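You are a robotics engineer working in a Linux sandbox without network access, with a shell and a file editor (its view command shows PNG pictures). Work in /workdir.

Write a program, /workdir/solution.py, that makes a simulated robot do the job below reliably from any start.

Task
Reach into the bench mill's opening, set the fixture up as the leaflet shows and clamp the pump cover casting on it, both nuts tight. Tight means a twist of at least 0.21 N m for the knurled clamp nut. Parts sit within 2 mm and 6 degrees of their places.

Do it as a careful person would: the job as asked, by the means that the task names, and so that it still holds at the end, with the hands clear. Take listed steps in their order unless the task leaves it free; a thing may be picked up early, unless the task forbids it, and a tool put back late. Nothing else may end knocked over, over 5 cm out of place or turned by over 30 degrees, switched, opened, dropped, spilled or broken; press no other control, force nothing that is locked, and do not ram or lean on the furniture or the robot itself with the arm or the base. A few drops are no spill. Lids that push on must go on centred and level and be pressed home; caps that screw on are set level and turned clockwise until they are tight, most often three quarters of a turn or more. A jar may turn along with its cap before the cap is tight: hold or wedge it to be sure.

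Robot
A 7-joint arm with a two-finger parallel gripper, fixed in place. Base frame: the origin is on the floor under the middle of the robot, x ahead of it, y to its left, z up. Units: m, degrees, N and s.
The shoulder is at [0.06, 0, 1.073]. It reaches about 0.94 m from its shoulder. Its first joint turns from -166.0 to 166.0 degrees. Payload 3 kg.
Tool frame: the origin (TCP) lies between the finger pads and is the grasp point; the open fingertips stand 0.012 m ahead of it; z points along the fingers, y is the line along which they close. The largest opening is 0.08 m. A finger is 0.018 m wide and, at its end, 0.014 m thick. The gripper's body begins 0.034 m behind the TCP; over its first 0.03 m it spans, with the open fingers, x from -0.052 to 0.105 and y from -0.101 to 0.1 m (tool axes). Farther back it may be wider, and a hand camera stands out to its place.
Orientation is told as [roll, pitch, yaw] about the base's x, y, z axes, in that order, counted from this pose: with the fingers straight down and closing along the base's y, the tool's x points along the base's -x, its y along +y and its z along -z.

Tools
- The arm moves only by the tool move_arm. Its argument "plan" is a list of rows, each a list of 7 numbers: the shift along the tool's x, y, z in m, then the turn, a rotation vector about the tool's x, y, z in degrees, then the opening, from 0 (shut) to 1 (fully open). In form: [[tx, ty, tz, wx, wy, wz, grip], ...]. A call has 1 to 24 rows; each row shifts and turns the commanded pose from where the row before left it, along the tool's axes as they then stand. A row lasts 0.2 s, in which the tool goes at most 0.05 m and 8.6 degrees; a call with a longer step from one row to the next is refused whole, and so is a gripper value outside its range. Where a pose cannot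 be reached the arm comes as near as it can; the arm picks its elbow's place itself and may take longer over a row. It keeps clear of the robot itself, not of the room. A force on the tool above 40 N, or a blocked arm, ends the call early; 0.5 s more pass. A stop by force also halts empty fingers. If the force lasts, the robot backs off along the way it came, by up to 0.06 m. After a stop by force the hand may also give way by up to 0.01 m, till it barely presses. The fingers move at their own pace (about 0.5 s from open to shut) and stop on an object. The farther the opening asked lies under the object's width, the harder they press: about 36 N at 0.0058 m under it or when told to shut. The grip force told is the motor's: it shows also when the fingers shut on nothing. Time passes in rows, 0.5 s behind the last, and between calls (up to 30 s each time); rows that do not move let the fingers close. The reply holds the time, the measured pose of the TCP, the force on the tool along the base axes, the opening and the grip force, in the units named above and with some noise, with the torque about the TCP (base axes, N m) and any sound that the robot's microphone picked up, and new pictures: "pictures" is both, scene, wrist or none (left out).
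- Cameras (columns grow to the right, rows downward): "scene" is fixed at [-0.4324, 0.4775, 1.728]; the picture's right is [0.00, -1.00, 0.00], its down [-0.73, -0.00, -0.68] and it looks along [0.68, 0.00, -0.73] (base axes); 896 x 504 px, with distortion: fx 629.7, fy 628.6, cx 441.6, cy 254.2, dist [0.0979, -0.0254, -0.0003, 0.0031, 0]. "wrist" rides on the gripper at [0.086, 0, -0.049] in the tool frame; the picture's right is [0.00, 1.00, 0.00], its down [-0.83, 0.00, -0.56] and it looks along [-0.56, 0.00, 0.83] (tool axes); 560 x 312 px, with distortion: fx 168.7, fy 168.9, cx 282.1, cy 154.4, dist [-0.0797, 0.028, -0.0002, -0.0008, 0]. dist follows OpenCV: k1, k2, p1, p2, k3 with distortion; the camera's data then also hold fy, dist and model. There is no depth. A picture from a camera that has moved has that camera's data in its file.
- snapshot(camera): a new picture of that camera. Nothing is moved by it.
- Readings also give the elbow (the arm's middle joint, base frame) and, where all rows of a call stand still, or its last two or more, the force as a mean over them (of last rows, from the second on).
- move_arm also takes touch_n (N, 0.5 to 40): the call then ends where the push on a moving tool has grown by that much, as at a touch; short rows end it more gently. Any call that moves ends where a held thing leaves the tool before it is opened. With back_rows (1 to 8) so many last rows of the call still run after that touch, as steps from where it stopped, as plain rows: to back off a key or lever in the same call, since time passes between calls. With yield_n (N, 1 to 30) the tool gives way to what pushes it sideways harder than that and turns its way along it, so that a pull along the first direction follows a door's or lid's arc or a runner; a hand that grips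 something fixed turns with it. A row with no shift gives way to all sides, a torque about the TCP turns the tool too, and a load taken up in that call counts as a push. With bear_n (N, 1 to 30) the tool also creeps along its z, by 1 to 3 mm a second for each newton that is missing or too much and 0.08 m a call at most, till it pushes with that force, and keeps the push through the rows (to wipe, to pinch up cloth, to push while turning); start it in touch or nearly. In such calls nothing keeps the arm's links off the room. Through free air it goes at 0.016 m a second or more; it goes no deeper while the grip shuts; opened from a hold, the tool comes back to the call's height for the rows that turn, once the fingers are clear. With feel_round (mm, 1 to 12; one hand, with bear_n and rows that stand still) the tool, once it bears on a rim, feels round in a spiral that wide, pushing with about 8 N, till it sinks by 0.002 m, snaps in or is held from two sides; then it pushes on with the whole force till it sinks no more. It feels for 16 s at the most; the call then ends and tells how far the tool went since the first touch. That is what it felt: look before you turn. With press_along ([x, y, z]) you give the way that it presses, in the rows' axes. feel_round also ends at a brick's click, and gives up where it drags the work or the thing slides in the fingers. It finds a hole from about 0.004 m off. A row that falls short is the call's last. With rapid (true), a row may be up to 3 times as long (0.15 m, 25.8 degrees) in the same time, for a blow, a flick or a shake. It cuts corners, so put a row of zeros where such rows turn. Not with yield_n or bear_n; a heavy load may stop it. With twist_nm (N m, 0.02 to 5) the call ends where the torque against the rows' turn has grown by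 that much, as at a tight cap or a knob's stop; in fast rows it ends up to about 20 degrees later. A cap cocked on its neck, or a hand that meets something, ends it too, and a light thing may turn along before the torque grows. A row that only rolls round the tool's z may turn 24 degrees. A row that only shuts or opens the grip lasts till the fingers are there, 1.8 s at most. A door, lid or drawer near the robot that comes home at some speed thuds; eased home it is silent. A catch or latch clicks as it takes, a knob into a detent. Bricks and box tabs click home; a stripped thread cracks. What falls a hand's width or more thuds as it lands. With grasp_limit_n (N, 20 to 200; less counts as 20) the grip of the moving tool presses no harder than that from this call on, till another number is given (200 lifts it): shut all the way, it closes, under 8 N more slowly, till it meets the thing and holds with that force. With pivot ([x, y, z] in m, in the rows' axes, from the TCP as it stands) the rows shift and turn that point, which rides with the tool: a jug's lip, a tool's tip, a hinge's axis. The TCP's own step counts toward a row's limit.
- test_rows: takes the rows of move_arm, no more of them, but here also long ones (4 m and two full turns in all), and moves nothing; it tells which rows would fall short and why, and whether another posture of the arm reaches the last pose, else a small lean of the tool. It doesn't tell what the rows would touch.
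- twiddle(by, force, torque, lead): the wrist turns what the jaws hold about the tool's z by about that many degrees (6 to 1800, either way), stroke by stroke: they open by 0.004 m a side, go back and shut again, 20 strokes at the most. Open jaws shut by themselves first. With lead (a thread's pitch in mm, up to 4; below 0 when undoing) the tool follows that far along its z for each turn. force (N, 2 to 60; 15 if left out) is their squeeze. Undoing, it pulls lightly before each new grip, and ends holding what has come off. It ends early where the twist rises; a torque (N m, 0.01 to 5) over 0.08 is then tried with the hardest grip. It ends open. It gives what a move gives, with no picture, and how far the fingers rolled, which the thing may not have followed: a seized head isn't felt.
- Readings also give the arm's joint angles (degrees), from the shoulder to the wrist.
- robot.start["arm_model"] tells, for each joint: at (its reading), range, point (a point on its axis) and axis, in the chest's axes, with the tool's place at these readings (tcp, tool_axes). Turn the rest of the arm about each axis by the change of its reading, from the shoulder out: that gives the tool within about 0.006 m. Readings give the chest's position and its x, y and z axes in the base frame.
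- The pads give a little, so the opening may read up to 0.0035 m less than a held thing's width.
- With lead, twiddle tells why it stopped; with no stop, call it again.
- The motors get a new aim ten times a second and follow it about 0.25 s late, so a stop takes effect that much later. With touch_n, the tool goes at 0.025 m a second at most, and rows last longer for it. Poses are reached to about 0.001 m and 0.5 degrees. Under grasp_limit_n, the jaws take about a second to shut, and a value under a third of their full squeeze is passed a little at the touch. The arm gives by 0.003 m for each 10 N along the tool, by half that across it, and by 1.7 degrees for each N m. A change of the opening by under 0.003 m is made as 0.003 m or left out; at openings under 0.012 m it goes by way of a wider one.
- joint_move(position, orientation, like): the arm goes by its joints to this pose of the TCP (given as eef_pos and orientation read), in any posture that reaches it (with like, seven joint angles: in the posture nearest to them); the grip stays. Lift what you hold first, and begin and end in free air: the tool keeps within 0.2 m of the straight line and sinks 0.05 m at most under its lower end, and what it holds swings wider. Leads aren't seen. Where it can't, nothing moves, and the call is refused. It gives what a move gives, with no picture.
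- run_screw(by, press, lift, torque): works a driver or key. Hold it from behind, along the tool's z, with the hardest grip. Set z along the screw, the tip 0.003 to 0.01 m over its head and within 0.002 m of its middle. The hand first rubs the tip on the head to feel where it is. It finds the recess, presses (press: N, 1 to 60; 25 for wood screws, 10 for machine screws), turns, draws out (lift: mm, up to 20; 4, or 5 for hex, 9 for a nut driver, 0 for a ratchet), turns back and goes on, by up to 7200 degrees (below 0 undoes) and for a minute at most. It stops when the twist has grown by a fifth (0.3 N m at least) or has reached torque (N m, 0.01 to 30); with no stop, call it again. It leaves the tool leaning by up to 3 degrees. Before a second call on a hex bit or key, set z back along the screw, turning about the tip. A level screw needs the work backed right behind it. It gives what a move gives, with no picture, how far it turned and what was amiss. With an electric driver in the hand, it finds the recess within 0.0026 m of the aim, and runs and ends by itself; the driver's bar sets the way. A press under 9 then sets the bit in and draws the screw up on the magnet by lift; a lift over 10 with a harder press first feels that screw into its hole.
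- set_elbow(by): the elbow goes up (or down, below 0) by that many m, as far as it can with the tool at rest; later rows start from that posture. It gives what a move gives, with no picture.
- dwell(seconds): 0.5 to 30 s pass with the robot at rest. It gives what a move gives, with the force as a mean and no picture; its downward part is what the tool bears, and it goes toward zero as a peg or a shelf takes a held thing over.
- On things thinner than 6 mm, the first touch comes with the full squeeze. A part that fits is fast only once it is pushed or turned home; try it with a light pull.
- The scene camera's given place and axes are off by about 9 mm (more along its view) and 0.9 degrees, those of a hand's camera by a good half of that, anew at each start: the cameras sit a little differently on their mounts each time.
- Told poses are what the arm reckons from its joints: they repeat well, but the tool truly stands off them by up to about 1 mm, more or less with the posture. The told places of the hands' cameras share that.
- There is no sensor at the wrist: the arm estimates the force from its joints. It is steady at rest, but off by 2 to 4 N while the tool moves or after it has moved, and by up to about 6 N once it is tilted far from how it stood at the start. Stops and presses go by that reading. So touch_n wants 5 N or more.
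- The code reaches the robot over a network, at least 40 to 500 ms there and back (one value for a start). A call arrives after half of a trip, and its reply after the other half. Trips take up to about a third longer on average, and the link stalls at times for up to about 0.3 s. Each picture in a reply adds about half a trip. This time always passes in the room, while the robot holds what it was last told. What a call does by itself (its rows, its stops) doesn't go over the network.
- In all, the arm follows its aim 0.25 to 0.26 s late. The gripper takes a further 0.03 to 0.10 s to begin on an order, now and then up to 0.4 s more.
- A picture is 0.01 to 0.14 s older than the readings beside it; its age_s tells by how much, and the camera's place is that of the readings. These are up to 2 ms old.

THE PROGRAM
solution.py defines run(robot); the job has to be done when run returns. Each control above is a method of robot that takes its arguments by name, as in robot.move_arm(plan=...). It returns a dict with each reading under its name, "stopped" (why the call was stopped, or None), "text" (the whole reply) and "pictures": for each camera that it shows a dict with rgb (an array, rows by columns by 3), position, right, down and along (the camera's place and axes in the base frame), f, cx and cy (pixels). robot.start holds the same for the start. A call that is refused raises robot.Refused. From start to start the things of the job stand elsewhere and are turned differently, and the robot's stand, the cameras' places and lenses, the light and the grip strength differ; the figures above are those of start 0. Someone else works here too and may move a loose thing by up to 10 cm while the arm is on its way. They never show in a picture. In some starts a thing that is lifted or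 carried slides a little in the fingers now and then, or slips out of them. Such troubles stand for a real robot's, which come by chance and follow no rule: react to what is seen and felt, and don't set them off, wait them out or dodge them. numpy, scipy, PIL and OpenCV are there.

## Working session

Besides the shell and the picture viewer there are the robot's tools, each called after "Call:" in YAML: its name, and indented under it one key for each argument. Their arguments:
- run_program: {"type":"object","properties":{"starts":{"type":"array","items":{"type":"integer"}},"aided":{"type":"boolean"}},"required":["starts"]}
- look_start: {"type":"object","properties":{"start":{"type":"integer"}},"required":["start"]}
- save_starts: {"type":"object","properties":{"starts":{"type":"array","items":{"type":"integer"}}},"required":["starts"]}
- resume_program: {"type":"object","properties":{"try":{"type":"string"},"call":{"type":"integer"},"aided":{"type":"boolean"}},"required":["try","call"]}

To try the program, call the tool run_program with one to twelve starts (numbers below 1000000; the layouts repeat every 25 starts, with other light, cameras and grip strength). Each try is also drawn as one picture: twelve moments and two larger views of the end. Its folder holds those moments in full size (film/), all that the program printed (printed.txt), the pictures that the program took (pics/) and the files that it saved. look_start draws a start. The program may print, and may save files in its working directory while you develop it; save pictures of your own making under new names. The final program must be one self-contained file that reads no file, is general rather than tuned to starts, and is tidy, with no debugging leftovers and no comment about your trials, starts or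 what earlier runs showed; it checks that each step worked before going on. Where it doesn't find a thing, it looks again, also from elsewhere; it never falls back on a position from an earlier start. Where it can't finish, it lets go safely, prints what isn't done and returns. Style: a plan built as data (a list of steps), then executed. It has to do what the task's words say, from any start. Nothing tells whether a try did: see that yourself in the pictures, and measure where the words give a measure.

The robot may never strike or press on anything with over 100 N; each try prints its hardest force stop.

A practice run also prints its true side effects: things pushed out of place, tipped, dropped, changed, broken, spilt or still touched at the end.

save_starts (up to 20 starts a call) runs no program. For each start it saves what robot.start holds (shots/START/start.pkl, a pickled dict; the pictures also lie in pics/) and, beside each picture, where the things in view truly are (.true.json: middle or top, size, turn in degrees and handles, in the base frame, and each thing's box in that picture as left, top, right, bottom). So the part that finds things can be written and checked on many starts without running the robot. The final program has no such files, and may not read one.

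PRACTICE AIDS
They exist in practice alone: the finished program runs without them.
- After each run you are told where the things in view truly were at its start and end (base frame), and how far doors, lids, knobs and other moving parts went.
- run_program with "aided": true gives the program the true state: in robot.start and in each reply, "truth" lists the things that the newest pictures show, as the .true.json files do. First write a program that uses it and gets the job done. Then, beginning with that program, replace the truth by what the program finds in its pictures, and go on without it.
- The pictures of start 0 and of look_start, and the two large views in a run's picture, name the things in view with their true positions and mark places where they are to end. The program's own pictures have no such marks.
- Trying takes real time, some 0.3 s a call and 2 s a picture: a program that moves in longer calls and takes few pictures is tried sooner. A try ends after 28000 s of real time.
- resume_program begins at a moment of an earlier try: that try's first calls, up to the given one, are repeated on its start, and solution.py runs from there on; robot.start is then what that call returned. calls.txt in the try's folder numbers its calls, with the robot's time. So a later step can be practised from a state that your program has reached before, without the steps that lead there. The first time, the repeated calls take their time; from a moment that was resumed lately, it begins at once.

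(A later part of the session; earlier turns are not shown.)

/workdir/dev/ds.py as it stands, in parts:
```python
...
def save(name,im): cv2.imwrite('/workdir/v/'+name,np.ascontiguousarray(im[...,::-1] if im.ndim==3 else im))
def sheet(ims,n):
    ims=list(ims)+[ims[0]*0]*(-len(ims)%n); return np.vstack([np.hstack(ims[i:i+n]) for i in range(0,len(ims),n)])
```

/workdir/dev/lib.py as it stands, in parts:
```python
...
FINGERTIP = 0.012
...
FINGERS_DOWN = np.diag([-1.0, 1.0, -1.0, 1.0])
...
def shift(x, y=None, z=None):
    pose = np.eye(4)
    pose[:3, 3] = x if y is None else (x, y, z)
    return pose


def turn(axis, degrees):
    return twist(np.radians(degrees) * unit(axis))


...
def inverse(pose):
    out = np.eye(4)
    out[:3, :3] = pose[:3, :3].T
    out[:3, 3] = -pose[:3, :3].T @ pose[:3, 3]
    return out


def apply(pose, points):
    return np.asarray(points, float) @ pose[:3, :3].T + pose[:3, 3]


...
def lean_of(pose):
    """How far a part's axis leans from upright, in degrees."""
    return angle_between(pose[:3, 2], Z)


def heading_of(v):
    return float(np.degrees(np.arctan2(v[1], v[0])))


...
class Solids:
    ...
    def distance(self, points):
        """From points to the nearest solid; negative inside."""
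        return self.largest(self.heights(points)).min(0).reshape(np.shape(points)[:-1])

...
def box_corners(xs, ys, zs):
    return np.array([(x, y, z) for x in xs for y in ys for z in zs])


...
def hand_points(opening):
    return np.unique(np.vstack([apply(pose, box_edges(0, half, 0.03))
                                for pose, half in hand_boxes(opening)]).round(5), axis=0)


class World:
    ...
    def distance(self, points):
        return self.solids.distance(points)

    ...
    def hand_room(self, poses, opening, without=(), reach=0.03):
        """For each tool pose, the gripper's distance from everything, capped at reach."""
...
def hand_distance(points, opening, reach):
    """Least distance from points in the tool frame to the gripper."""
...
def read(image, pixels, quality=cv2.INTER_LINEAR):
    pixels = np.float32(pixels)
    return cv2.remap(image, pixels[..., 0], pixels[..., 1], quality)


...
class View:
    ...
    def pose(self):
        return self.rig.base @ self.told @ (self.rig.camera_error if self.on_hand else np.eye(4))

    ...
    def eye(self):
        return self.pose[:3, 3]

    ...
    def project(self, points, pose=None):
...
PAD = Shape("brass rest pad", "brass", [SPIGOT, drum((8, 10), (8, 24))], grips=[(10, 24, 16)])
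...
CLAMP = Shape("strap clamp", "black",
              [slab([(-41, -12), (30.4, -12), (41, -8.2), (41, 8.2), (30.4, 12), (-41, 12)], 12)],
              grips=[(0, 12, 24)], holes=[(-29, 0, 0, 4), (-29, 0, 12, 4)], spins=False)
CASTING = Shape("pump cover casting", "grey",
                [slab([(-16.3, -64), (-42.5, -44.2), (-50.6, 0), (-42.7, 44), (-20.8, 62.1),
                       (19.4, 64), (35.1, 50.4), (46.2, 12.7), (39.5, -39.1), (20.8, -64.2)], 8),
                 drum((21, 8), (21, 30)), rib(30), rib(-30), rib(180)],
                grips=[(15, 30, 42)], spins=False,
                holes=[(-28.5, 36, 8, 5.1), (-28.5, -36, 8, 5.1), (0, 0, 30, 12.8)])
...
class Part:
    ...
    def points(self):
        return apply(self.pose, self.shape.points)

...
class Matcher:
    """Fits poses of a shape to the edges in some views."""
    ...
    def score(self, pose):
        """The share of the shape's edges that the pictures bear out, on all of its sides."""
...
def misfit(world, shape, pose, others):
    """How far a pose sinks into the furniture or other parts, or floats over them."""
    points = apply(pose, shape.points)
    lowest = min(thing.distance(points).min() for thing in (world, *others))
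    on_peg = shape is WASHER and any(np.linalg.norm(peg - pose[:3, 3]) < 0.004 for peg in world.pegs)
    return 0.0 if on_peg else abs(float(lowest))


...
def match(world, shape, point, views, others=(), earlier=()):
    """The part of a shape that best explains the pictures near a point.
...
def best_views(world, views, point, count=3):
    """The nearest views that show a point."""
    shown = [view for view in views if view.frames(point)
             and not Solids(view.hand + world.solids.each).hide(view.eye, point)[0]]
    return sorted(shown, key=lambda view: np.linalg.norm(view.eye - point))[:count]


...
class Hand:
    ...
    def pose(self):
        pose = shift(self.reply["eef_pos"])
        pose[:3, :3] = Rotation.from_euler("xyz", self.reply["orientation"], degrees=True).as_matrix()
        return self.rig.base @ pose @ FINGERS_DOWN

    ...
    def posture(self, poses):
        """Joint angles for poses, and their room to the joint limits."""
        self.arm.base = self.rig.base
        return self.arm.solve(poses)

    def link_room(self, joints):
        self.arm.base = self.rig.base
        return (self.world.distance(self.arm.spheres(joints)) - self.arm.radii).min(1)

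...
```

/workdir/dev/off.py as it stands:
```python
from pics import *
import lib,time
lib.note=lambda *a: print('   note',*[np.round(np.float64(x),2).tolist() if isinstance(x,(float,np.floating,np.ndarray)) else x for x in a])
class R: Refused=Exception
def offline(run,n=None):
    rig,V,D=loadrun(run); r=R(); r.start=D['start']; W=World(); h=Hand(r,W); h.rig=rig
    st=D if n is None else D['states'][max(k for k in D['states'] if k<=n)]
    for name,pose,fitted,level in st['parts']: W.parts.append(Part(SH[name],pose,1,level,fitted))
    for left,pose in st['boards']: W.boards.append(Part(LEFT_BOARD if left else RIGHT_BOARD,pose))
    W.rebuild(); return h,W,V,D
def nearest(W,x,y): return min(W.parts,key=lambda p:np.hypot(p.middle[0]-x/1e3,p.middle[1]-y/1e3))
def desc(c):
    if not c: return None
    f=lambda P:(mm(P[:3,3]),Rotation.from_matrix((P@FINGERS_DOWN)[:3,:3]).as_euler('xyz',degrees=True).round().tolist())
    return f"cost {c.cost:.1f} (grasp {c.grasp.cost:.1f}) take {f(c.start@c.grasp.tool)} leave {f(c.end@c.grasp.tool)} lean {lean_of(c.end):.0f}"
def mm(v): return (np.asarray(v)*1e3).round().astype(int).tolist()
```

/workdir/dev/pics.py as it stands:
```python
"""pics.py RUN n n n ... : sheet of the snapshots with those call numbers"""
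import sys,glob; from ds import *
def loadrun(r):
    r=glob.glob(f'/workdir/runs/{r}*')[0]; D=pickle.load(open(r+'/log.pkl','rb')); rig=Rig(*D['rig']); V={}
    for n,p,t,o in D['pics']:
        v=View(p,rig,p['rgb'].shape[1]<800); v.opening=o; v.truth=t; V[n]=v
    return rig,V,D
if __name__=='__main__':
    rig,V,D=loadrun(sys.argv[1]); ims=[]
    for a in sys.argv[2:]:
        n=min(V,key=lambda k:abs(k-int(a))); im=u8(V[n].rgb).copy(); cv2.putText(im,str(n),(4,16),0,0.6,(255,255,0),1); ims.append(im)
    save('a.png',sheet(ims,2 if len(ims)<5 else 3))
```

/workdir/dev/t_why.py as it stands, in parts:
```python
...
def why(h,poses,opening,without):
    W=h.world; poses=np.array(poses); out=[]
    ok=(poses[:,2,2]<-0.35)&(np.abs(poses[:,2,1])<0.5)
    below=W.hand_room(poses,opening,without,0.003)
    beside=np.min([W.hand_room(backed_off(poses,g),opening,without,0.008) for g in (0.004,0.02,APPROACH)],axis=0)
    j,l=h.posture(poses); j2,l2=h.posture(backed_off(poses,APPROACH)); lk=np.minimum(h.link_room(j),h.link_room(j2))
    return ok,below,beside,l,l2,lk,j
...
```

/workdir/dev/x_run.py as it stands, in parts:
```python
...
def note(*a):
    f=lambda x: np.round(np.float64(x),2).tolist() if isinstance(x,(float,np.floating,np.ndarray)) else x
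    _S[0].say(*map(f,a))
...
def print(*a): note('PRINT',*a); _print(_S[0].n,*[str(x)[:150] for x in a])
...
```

View /workdir/runs/020_start104/film.png

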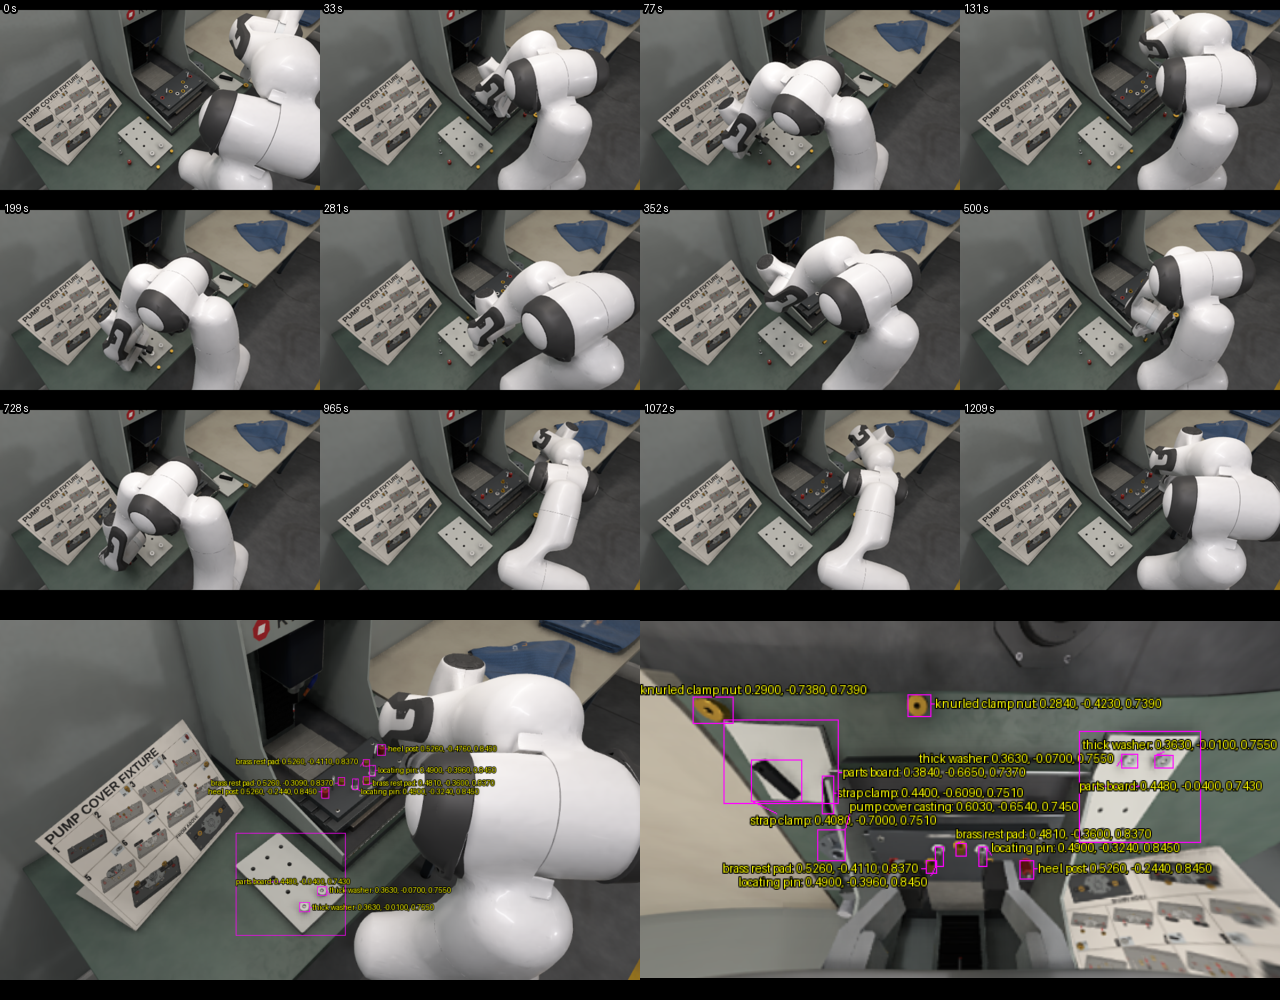

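```bash
cd /workdir/dev; python - <<'E'
s=open('t_why.py').read()
s=s.replace("def eul","_why=why\ndef why(h,P,w,wo): return [np.concatenate(x) for x in zip(*[_why(h,P[i:i+200],w,wo) for i in range(0,len(P),200)])]\ndef eul")
open('t_why.py','w').write(s)
E
python t_why.py
```

```text
020_start104 2984
1492 ok 1492 free 332 reach 216 both 0 links 0
   [78, -298, 763] [0, -20, 87] below 3.0 beside 8.0 lim -1 -1 link 22 [-56, 81, 9, 30, 3, 80, -141]
   [75, -296, 761] [0, -40, 27] below 3.0 beside 3.2 lim -1 -1 link 39 [-65, 86, 23, 30, 17, 64, -97]
   [78, -302, 763] [0, 20, -93] below 3.0 beside 8.0 lim -1 -1 link 23 [-56, 81, 9, 30, 3, 80, 39]
   [74, -300, 763] [0, 20, -123] below 3.0 beside 8.0 lim -1 -1 link 30 [-58, 82, 12, 30, 6, 73, 66]
   [79, -294, 767] [0, -40, 117] below 3.0 beside 8.0 lim -1 -1 link 20 [-54, 79, 5, 30, 2, 100, -168]
 rough 14
14 ok 14 free 0 reach 4 both 0 links 0
   [96, -294, 761] [-22, 34, -90] below -14.4 beside -16.8 lim -1 -1 link 13 [-51, 79, 2, 30, 1, 99, 33]
   [96, -294, 761] [22, -34, 90] below -14.4 beside -16.8 lim -1 -1 link 13 [-51, 79, 2, 30, 1, 99, -147]
   [95, -291, 761] [22, -34, 100] below -14.2 beside -17.0 lim -1 -1 link -6 [-48, 79, -2, 30, -1, 99, -156]
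   [95, -291, 761] [-22, 34, -80] below -14.2 beside -17.0 lim -1 -1 link -6 [-48, 79, -2, 30, -1, 99, 24]
   [94, -289, 761] [-22, 34, -70] below -13.9 beside -14.9 lim -1 -1 link -25 [-45, 79, -6, 30, -2, 99, 14]
020_start109 1229
14760 ok 6264 free 6 reach 2697 both 0 links 0
   [89, 219, 758] [0, 25, 86] below -1.5 beside -1.1 lim -1 -1 link 16 [76, 82, -11, 30, -9, 80, -56]
   [89, 223, 750] [0, 55, 86] below 1.1 beside 1.1 lim -1 -1 link 42 [88, 87, -27, 30, -13, 94, -54]
   [89, 223, 748] [0, 55, 86] below 0.0 beside 1.1 lim -1 -1 link 41 [88, 87, -27, 30, -13, 94, -54]
   [89, 223, 756] [0, 60, 86] below 1.2 beside 1.2 lim -1 -1 link 37 [89, 88, -30, 30, -14, 97, -54]
   [89, 223, 754] [0, 60, 86] below 0.4 beside 1.2 lim -1 -1 link 36 [89, 88, -30, 30, -14, 97, -54]
 rough 80
80 ok 80 free 0 reach 32 both 0 links 0
   [87, 219, 764] [-11, 34, 80] below -2.2 beside -2.1 lim -1 -1 link 40 [80, 83, -16, 30, -16, 81, -47]
   [90, 219, 764] [11, 34, 100] below -2.2 beside -2.1 lim -1 -1 link 27 [80, 82, -17, 30, -10, 88, -66]
   [85, 219, 762] [22, -34, -110] below -3.3 beside -3.1 lim -1 -1 link 50 [85, 86, -29, 31, -8, 78, 119]
   [85, 219, 762] [-22, 34, 70] below -3.3 beside -3.1 lim -1 8 link 50 [82, 84, -17, 30, -21, 79, -37]
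   [91, 219, 762] [-22, -34, -70] below -3.3 beside -3.2 lim -1 -1 link 24 [81, 83, -18, 30, -9, 93, 106]
020_start113 1884
942 ok 942 free 0 reach 384 both 0 links 0
   [109, -275, 741] [0, 0, -4] below -3.7 beside -3.7 lim -1 -1 link 3 [-28, 83, 0, 30, 0, 66, -24]
   [109, -275, 739] [0, 0, -4] below -3.7 beside -3.7 lim -1 -1 link 3 [-28, 84, 0, 30, 0, 65, -24]
   [109, -275, 743] [0, 0, -4] below -3.7 beside -3.7 lim -1 -1 link 3 [-28, 83, 0, 30, 0, 66, -24]
   [109, -275, 745] [0, 0, -4] below -3.7 beside -3.7 lim -1 -1 link 3 [-28, 83, 0, 30, 0, 66, -24]
   [109, -275, 747] [0, 0, -4] below -3.7 beside -3.7 lim -1 -1 link 4 [-28, 83, 0, 30, 0, 66, -24]
 rough 1032
1032 ok 1032 free 7 reach 242 both 0 links 0
   [135, -280, 751] [-11, 34, -150] below 0.6 beside 1.1 lim -1 -1 link 35 [-40, 86, 21, 30, 16, 62, 101]
   [134, -276, 745] [0, 17, -140] below -1.0 beside -1.0 lim -1 -1 link 15 [-33, 85, 10, 30, 7, 59, 104]
   [134, -276, 745] [0, -17, 40] below -1.0 beside -1.0 lim -1 -1 link 15 [-33, 85, 10, 30, 7, 59, -76]
   [137, -279, 745] [0, -17, 130] below -0.5 beside -0.5 lim -1 -1 link 11 [-30, 81, 4, 30, 1, 79, -159]
   [121, -276, 745] [0, 17, -140] below -1.2 beside -1.2 lim -1 -1 link 18 [-33, 85, 9, 30, 8, 60, 104]
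[-164.  -99. -164.    6. -164.  -33. -209.] [164.  99. 164. 174. 164. 179. 119.]
```

```bash
cd /workdir/dev; cat > /tmp/a.py <<'E'
import sys; sys.path.insert(0,'/workdir/dev')
from t_why import *
rng=np.random.default_rng(0)
h,W,V,D=offline('020_start109',170); p=[p for p in W.parts if p.shape is PAD and not p.fitted][0]
# any orientation: can a pad's inner face get beside the part?
for opening in (0.023,0.05,0.08):
  res=[]
  for it in range(40):
    N=500; R=Rotation.random(N*3,random_state=it).as_matrix(); R=R[R[:,2,2]<-0.1][:N]
    P=np.tile(np.eye(4),(len(R),1,1)); P[:,:3,:3]=R
    loc=np.c_[rng.uniform(-0.011,0.011,len(R)),rng.choice([-1,1],len(R))*(opening/2-0.0115),rng.uniform(0.004,0.013,len(R))]
    tgt=p.pose[:3,3]+np.c_[np.zeros((len(R),2)),rng.uniform(0.012,0.024,len(R))]
    P[:,:3,3]=tgt-np.einsum('nij,nj->ni',R,loc)
    room=W.hand_room(P,opening,(p,),0.004); k=room>0.0005
    if k.any():
        j,l=h.posture(P[k]); lk=h.link_room(j)
        res+=[(r,a,b,Q,c) for r,a,b,Q,c in zip(room[k],l,lk,P[k],loc[k])]
  good=[r for r in res if r[1]>0 and r[2]>0]
  print(opening,len(res),len(good))
  for r in sorted(good,key=lambda r:abs(r[3][2,1]))[:8]: print('  room %.1f lim %.0f link %.0f'%(r[0]*1e3,r[1],r[2]*1e3),mm(r[3][:3,3]),'z',r[3][:3,2].round(2),'y',r[3][:3,1].round(2),'x',r[3][:3,0].round(2),mm(r[4]))
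E
python /tmp/a.py
```

```text
0.023 2 0
0.05 1 0
0.08 5 0
```

```bash
cd /workdir/dev; grep "# plan" ../runs/020_start109/calls.log | tail -1; python pics.py 020_start109 172 175; ./lg 020_start105 146 176 150
```

```text
   # plan brass rest pad [88.29, 214.19, 742.0] 0.0 0.73 None
146 {plan: 12,touch_n: 6} p=[0.3,-50.6,849.7] o=[-0.3,-0.1,75.2] F=[-1.4,0.7,3.4] gap=14.8 
147 {plan: 1} p=[0.4,-50.8,848.5] o=[-0.3,-0.1,75.2] F=[0.0,0.5,1.0] gap=27.8 
148 {plan: 5} p=[0.2,-51.2,893.7] o=[-0.3,-0.1,75.2] F=[0.4,0.2,-1.4] gap=27.8 
   # seat brass rest pad 0.73 0.49 2.39
   # STEP front rest pad cpu 46.03
150 J p=[0.3,-51.2,913.5] o=[-0.3,-0.1,75.2] F=[0.9,0.6,-0.3] gap=27.8 
151 J p=[-126.0,58.7,888.3] o=[0.2,0.0,0.0] F=[1.7,-0.7,0.0] gap=27.8 
152 J p=[-253.0,168.9,803.3] o=[-0.1,17.3,120.2] F=[1.1,-0.0,1.0] gap=27.8 
153 J p=[-253.5,168.6,783.5] o=[-0.1,17.3,120.0] F=[0.2,0.2,1.6] gap=27.8 
155 J p=[-224.7,140.1,790.3] o=[0.0,0.2,0.0] F=[-0.1,1.0,0.2] gap=27.8 
   # plan brass rest pad [-240.26,142.27,738.0] 90.0 0.53 10.68
157 {plan: 1} p=[-224.8,140.2,790.3] o=[-0.1,0.3,0.1] F=[-0.1,1.0,0.3] gap=27.8 
158 J p=[-258.7,152.1,789.2] o=[-16.6,-24.1,18.6] F=[0.9,1.2,0.9] gap=27.8 
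   # last 1.0 0.74 1.17
160 {plan: 1,touch_n: 8} p=[-257.0,147.6,769.8] o=[-16.6,-24.1,17.5] F=[-0.1,1.2,1.2] gap=27.8 
161 {plan: 9,touch_n: 7} p=[-255.6,142.9,749.2] o=[-16.5,-24.1,17.5] F=[0.2,0.7,1.5] gap=27.8 STOP 9 touch
   # PRINT front rest pad: the hand met something on its way to the brass rest pad
162 {plan: 1} p=[-256.6,142.2,749.3] o=[-16.6,-24.1,17.5] F=[1.2,0.2,1.6] gap=27.8 
163 {plan: 7,touch_n: 15} p=[-258.0,149.5,777.9] o=[-16.6,-24.1,17.5] F=[1.3,0.3,0.8] gap=27.8 
164 {plan: 1} p=[-257.5,149.8,790.3] o=[-16.6,-24.1,17.5] F=[1.3,0.5,-0.1] gap=27.8 
165 J p=[-210.2,140.7,783.9] o=[-0.3,16.9,0.0] F=[0.5,-0.3,0.4] gap=27.8 
167 J p=[-246.1,156.0,810.3] o=[-0.2,0.0,119.9] F=[0.2,1.0,0.9] gap=27.8 
168 J p=[-245.4,156.5,790.1] o=[-0.2,0.0,119.9] F=[0.8,0.7,1.4] gap=27.8 
   # plan brass rest pad [-240.19,142.13,738.0] 90.0 0.58 10.72
170 {plan: 1} p=[-245.7,156.4,790.2] o=[-0.2,0.0,119.9] F=[0.8,0.6,1.4] gap=31.1 
171 J p=[-258.6,152.0,788.7] o=[-16.4,-24.2,17.8] F=[0.8,1.5,-0.4] gap=31.1 
   # last 1.0 0.72 1.25
173 {plan: 1,touch_n: 8} p=[-257.1,147.4,769.7] o=[-16.5,-24.1,17.4] F=[2.1,0.8,1.3] gap=31.1 
174 {plan: 9,touch_n: 7} p=[-255.7,141.8,749.5] o=[-16.4,-24.2,17.4] F=[1.8,0.9,1.1] gap=31.1 STOP 9 touch
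   # PRINT front rest pad: the hand met something on its way to the brass rest pad
175 {plan: 1} p=[-255.8,141.8,749.5] o=[-16.4,-24.2,17.3] F=[1.8,0.7,1.4] gap=30.7 
176 {plan: 6,touch_n: 15} p=[-257.7,149.8,778.4] o=[-16.4,-24.1,17.4] F=[1.1,1.0,-0.9] gap=31.1 
```

View /workdir/v/a.png

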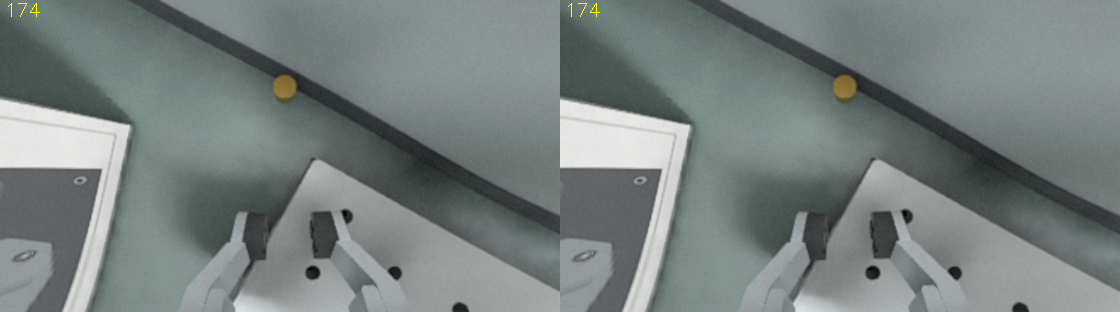

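```bash
cd /workdir/dev; cat > /tmp/a.py <<'E'
import sys; sys.path.insert(0,'/workdir/dev')
from t_why import *
for run,n,sh,spots in (('020_start109',170,PAD,[(0,0.002,0.024)]),('020_start104',440,CASTING,None),('020_start113',325,CLAMP,None)):
  h,W,V,D=offline(run,n); p=[p for p in W.parts if p.shape is sh and not p.fitted][0]
  if sh is PAD: pts=[p.pose[:3,3]+spots[0]]
  elif sh is CLAMP: pts=apply(p.pose,[(x,0,0.012) for x in (-0.034,-0.018,0)])
  else: pts=p.pose[:3,3]+np.array([(-0.017,0,0.03),(-0.012,0.012,0.03),(-0.04,0.0,0.008),(-0.035,0.025,0.008)])
  for opening in (0.0,0.04,0.08):
   for pt in pts:
    P=[];A=[]
    g=opening/2; tips=box_corners((-0.009,0.009),(g,g+0.0145,-g,-g-0.0145),[FINGERTIP])
    for head,lean,spin in product(range(0,360,15),range(0,71,10),range(0,360,15)):
        if lean==0 and head: continue
        T=turn(Z,head)@turn(Y,lean)@turn(Z,spin-head)@FINGERS_DOWN; t=apply(T,tips); low=t[t[:,2].argmin()]
        P.append(shift(pt-low)@T); A.append((head,lean,spin))
    P=np.array(P); A=np.array(A)
    room=np.concatenate([W.hand_room(P[i:i+300],opening,(p,),0.004) for i in range(0,len(P),300)]); k=np.flatnonzero(room>0.001)
    k=np.array([i for i in k if hand_distance(apply(inverse(P[i]),p.points()),opening,0.003)>-0.0005],int)
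    good=[]
    if len(k):
        j,l=h.posture(P[k]); lk=h.link_room(j); good=k[(l>2)&(lk>0.003)]
    print(run,mm(opening),mm(pt),'free',len(k),'reach',len(good),[(A[i].tolist(),round(room[i]*1e3)) for i in sorted(good,key=lambda i:A[i][1])[:5]],flush=True)
E
timeout 570 python /tmp/a.py
```

```text
020_start109 0 [88, 217, 754] free 3 reach 0 []
020_start109 40 [88, 217, 754] free 4 reach 0 []
020_start109 80 [88, 217, 754] free 5 reach 0 []
020_start104 0 [62, -294, 760] free 914 reach 16 [([150, 20, 60], 4), ([150, 20, 75], 4), ([150, 20, 90], 4), ([150, 20, 105], 1), ([165, 20, 60], 2)]
020_start104 0 [67, -282, 760] free 680 reach 17 [([150, 20, 75], 4), ([150, 20, 90], 4), ([165, 20, 75], 4), ([165, 20, 90], 4), ([165, 20, 105], 4)]
020_start104 0 [39, -294, 738] free 258 reach 0 []
020_start104 0 [44, -269, 738] free 114 reach 1 [([195, 30, 120], 1)]
020_start104 40 [62, -294, 760] free 1212 reach 29 [([150, 30, 60], 4), ([165, 30, 60], 4), ([165, 30, 75], 4), ([165, 30, 90], 4), ([165, 30, 105], 4)]
020_start104 40 [67, -282, 760] free 877 reach 22 [([60, 10, 75], 4), ([75, 10, 90], 4), ([150, 20, 90], 4), ([165, 30, 75], 4), ([165, 30, 90], 4)]
020_start104 40 [39, -294, 738] free 440 reach 14 [([75, 10, 90], 4), ([90, 10, 105], 4), ([165, 30, 60], 2), ([165, 30, 75], 2), ([165, 30, 90], 3)]
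020_start104 40 [44, -269, 738] free 157 reach 4 [([195, 20, 90], 4), ([180, 30, 105], 4), ([195, 30, 75], 4), ([195, 30, 105], 4)]
020_start104 80 [62, -294, 760] free 1541 reach 47 [([45, 10, 75], 4), ([60, 10, 75], 4), ([60, 10, 90], 4), ([75, 10, 90], 4), ([90, 10, 105], 4)]
020_start104 80 [67, -282, 760] free 1253 reach 42 [([45, 10, 75], 4), ([60, 10, 75], 2), ([60, 10, 90], 4), ([75, 10, 90], 4), ([75, 10, 105], 4)]
020_start104 80 [39, -294, 738] free 792 reach 36 [([45, 10, 90], 4), ([60, 10, 90], 2), ([75, 10, 105], 2), ([90, 10, 105], 1), ([105, 10, 120], 4)]
020_start104 80 [44, -269, 738] free 359 reach 16 [([45, 10, 105], 4), ([165, 20, 90], 4), ([165, 30, 75], 4), ([165, 30, 90], 4), ([180, 30, 60], 3)]
020_start113 0 [89, -273, 742] free 270 reach 66 [([150, 10, 75], 4), ([150, 10, 90], 4), ([165, 10, 75], 4), ([165, 10, 90], 4), ([165, 10, 105], 2)]
020_start113 0 [105, -274, 742] free 235 reach 31 [([180, 10, 270], 3), ([165, 20, 75], 4), ([165, 20, 90], 4), ([180, 20, 90], 4), ([180, 20, 105], 4)]
020_start113 0 [123, -275, 742] free 227 reach 25 [([165, 20, 75], 4), ([165, 20, 90], 4), ([180, 20, 75], 2), ([180, 20, 90], 4), ([180, 20, 105], 4)]
020_start113 40 [89, -273, 742] free 373 reach 70 [([15, 10, 75], 4), ([30, 10, 90], 4), ([45, 10, 105], 2), ([270, 10, 75], 4), ([285, 10, 75], 4)]
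020_start113 40 [105, -274, 742] free 334 reach 49 [([165, 20, 75], 4), ([165, 20, 90], 4), ([180, 20, 75], 4), ([180, 20, 90], 4), ([180, 20, 105], 4)]
020_start113 40 [123, -275, 742] free 187 reach 23 [([180, 30, 75], 4), ([180, 30, 90], 4), ([180, 30, 105], 4), ([195, 30, 75], 4), ([195, 30, 90], 4)]
020_start113 80 [89, -273, 742] free 532 reach 120 [([0, 10, 75], 4), ([0, 10, 90], 4), ([0, 10, 105], 4), ([15, 10, 90], 4), ([15, 10, 105], 4)]
020_start113 80 [105, -274, 742] free 464 reach 71 [([30, 10, 90], 4), ([45, 10, 105], 4), ([60, 10, 105], 4), ([270, 10, 75], 1), ([285, 10, 75], 1)]
020_start113 80 [123, -275, 742] free 397 reach 38 [([270, 10, 75], 3), ([165, 30, 0], 4), ([180, 30, 0], 4), ([180, 40, 15], 4), ([180, 40, 30], 4)]
```

```bash
cd /workdir/dev; cat > /tmp/a.py <<'E'
import sys; sys.path.insert(0,'/workdir/dev')
from t_why import *
h,W,V,D=offline('020_start109',170); p=[p for p in W.parts if p.shape is PAD and not p.fitted][0]
A0=np.array(list(product(range(60,181,10),range(20,81,5),range(0,360,10))))
T0=np.array([turn(Z,a)@turn(Y,b)@turn(Z,c-a)@FINGERS_DOWN for a,b,c in A0])
for opening in (0.0,0.03,0.08):
  for pt in ((0.1,0.209,0.75),(0.1,0.213,0.75),(0.1,0.218,0.75)):
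    g=opening/2; tips=box_corners((-0.009,0.009),(g,g+0.0145,-g,-g-0.0145),[FINGERTIP])
    t=tips@T0[:,:3,:3].swapaxes(1,2); low=t[np.arange(len(t)),t[...,1].argmin(1)]
    P=T0.copy(); P[:,:3,3]=pt-low
    own=hand_points(opening); k=np.flatnonzero(np.concatenate([W.distance(own@Q[:,:3,:3].swapaxes(1,2)+Q[:,None,:3,3]).min(1) for Q in np.array_split(P,30)])>0.001)
    room=W.hand_room(P[k],opening,(p,),0.004) if len(k) else np.zeros(0); k,room=k[room>0.001],room[room>0.001]; good=[]
    if len(k):
        j,l=h.posture(P[k]); lk=h.link_room(j); good=np.flatnonzero((l>1)&(lk>0.003))
    print(mm(opening),mm(pt),'free',len(k),'reach',len(good),[(A0[k[i]].tolist(),round(room[i]*1e3,1),round(l[i])) for i in sorted(good,key=lambda i:-room[i])[:5]],flush=True)
E
timeout 570 python /tmp/a.py | sed 's/np.float64//g'
```

```text
0 [100, 209, 750] free 4 reach 0 []
0 [100, 213, 750] free 13 reach 0 []
0 [100, 218, 750] free 28 reach 0 []
30 [100, 209, 750] free 11 reach 0 []
30 [100, 213, 750] free 23 reach 0 []
30 [100, 218, 750] free 27 reach 0 []
80 [100, 209, 750] free 41 reach 0 []
80 [100, 213, 750] free 52 reach 1 [([90, 25, 90], np.float32(2.2), 17)]
80 [100, 218, 750] free 68 reach 2 [([90, 25, 90], np.float32(4.0), 14), ([80, 20, 90], np.float32(1.0), 14)]
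```

```bash
cd /workdir/dev; cat > t_lost.py <<'E'
"""t_lost.py RUN n name x y(base m): views of a true part after call n"""
from off import *
run,n,name=sys.argv[1],int(sys.argv[2]),sys.argv[3]; xy=np.array([float(a) for a in sys.argv[4:6]])
h,W,V,D=offline(run,n)
ts=[(k,t) for k,v in V.items() for t in v.truth or [] if name in t['name'] and np.linalg.norm(np.array(t['centre'][:2])-xy)<0.04]
seen=None
for k,t in ts:
    if t!=seen and (seen is None or t['centre']!=seen['centre']): print(k,mm(apply(h.rig.base,t['centre'])),t['yaw'],t['tilt'])
    seen=t
t=[t for k,t in ts if k<=n][-1]; p=apply(h.rig.base,t['centre']); shape=SH[t['name']]
vs=best_views(W,[v for k,v in V.items() if n-int(sys.argv[6])<k<=n],p,4); ims=[]
for v in vs:
    u=np.ravel(v.project(p)).astype(int); im=cv2.copyMakeBorder(u8(v.rgb),60,60,60,60,0)[u[1]:u[1]+120,u[0]:u[0]+120]; ims.append(cv2.resize(im,None,fx=3,fy=3,interpolation=cv2.INTER_CUBIC))
save('a.png',sheet(ims,4))
m=match(W,shape,p,vs[:3],[q for q in W.parts if q.distance(p)>0]); print('match',mm(m.middle),lean_of(m.pose),m.score,'misfit',misfit(W,shape,m.pose,[]),Matcher(W,shape,vs[:3]).score(m.pose))
print([(mm(b.pose[:2,3]),round(heading_of(b.pose[:,0]))) for b in W.boards])
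E
python t_lost.py 020_start112 183 post 0.29 0.6 180
```

```text
2 [10, 272, 755] -156.0 0
54 [11, 264, 758] -150.0 31
56 [4, 269, 758] -145.0 21
286 [7, 276, 758] -135.0 18
982 [-2, 290, 754] -108.0 90
match [4, 267, 754] 89.99999998068459 0.27634808403187106 misfit 8.654594421386719e-05 0.27634808403187106
[([-77, 319], 0), ([-167, -312], -1)]
```

View /workdir/v/a.png

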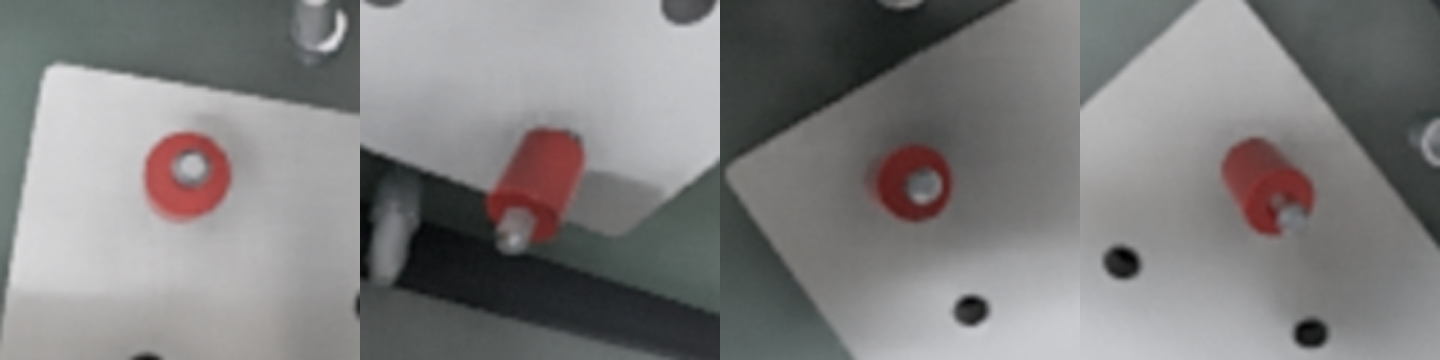

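```bash
cd /workdir/dev; ./lg 020_start112 44 58 150; for r in 019_start103 020_start105 020_start112; do grep "# stock" ../runs/$r/calls.log | head -1 | grep -o "pad\[[^ ]* [^ ]*" | tr '\n' ' '; echo; grep "# plan brass" ../runs/$r/calls.log | head -4; done; ./lg 020_start112 186 290 150 | grep "#" | head -30
```

```text
44 J p=[-18.2,288.6,838.7] o=[0.1,16.9,140.2] F=[0.1,0.7,-0.3] gap=80.1 
45 J p=[-99.8,276.0,872.2] o=[0.0,0.0,-0.1] F=[-0.8,0.1,-1.0] gap=80.1 
46 J p=[19.5,262.9,845.2] o=[-0.3,0.0,-59.9] F=[1.2,2.8,-0.7] gap=80.1 
47 J p=[19.9,263.1,825.5] o=[-0.2,0.0,-59.8] F=[0.9,0.4,-1.8] gap=80.1 
49 J p=[-81.1,457.0,803.3] o=[-0.0,16.9,-40.1] F=[0.2,-0.2,-1.2] gap=80.1 
51 J p=[-109.7,488.0,809.7] o=[0.2,-0.2,79.8] F=[0.7,-0.1,0.2] gap=80.1 
53 J p=[-21.9,244.2,789.8] o=[-0.1,33.8,80.1] F=[0.8,-0.1,-0.5] gap=80.1 
55 J p=[-40.6,313.3,785.3] o=[0.1,34.0,100.1] F=[-0.8,1.8,-0.1] gap=80.1 
57 J p=[-40.8,313.4,859.6] o=[0.1,33.8,99.9] F=[-0.6,0.4,-1.5] gap=80.1 
58 J p=[-131.7,119.8,907.2] o=[0.1,0.0,-0.2] F=[0.4,0.2,-1.1] gap=80.1 
pad[-236, 202]/0/0.51 pad[-169, 256]/4/0.54 pad[-201, 170]/0/0.55 
   # plan brass rest pad [-199.86, 169.62, 742.0] 0.0 0.56 2.18
   # plan brass rest pad [-235.5, 201.76, 742.0] 0.0 0.52 3.13
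   # plan brass rest pad [-167.43, 256.33, 746.55] 6.58 0.6 1.71
pad[-226, 348]/0/0.73 pad[-162, 401]/6/0.66 pad[-213, 147]/0/0.62 
   # plan brass rest pad [-213.08, 147.42, 742.0] 0.0 0.62 0.92
   # plan brass rest pad [-225.53, 347.94, 742.0] 0.0 0.68 0.92
   # plan brass rest pad [-161.89, 401.43, 746.43] 5.8 0.63 1.0
   # plan brass rest pad [-240.26, 142.27, 738.0] 90.0 0.53 10.68
pad[-142, 502]/0/0.79 pad[-187, 56]/0/0.69 pad[54, 357]/4/0.67 
   # plan brass rest pad [-187.05, 56.22, 742.0] 0.0 0.57 1.21
   # plan brass rest pad [-141.12, 502.7, 742.0] 0.0 0.74 0.92
   # plan brass rest pad [54.11, 357.37, 746.05] 5.68 0.74 1.05
   # plan brass rest pad [-187.05,56.22,742.0] 0.0 0.57 1.21
   # last 1.0 0.66 0.98
   # hold brass rest pad 0.42 0.5 -0.12 -3.68
   # truehold [0.01,-1.6,0.48] tilt 0 believed 0.12 
   # seat brass rest pad 0.7 0.11 2.17
   # STEP right rest pad cpu 56.42
   # plan brass rest pad [-141.12,502.7,742.0] 0.0 0.74 0.92
   # last 1.0 0.64 0.32
   # hold brass rest pad 0.25 0.42 -0.9 -3.45
   # truehold [-0.87,-1.3,-0.23] tilt 0 believed 0.22 
   # seat brass rest pad 0.66 0.34 2.71
   # STEP front rest pad cpu 60.71
   # plan brass rest pad [54.11,357.37,746.05] 5.68 0.74 1.05
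   # last 0.8 0.65 0.23
   # hold brass rest pad 0.32 0.38 -0.65 6.15
   # truehold [-0.85,-0.79,-0.9] tilt 2 believed 0.19 
   # seat brass rest pad 0.52 0.29 3.79
   # STEP left locating pin cpu 64.31
   # plan locating pin [-107.1,473.87,750.5] 0.0 0.72 1.34
   # last 1.0 0.64 0.25
   # hold locating pin 0.34 0.45 -0.48 -5.93
   # truehold [-1.22,-0.89,0.19] tilt 0 believed 0.28 
   # seat locating pin 0.64 0.42 1.0
   # STEP right locating pin cpu 69.14
   # plan locating pin [-19.71,226.48,750.5] 0.0 0.7 3.89
```

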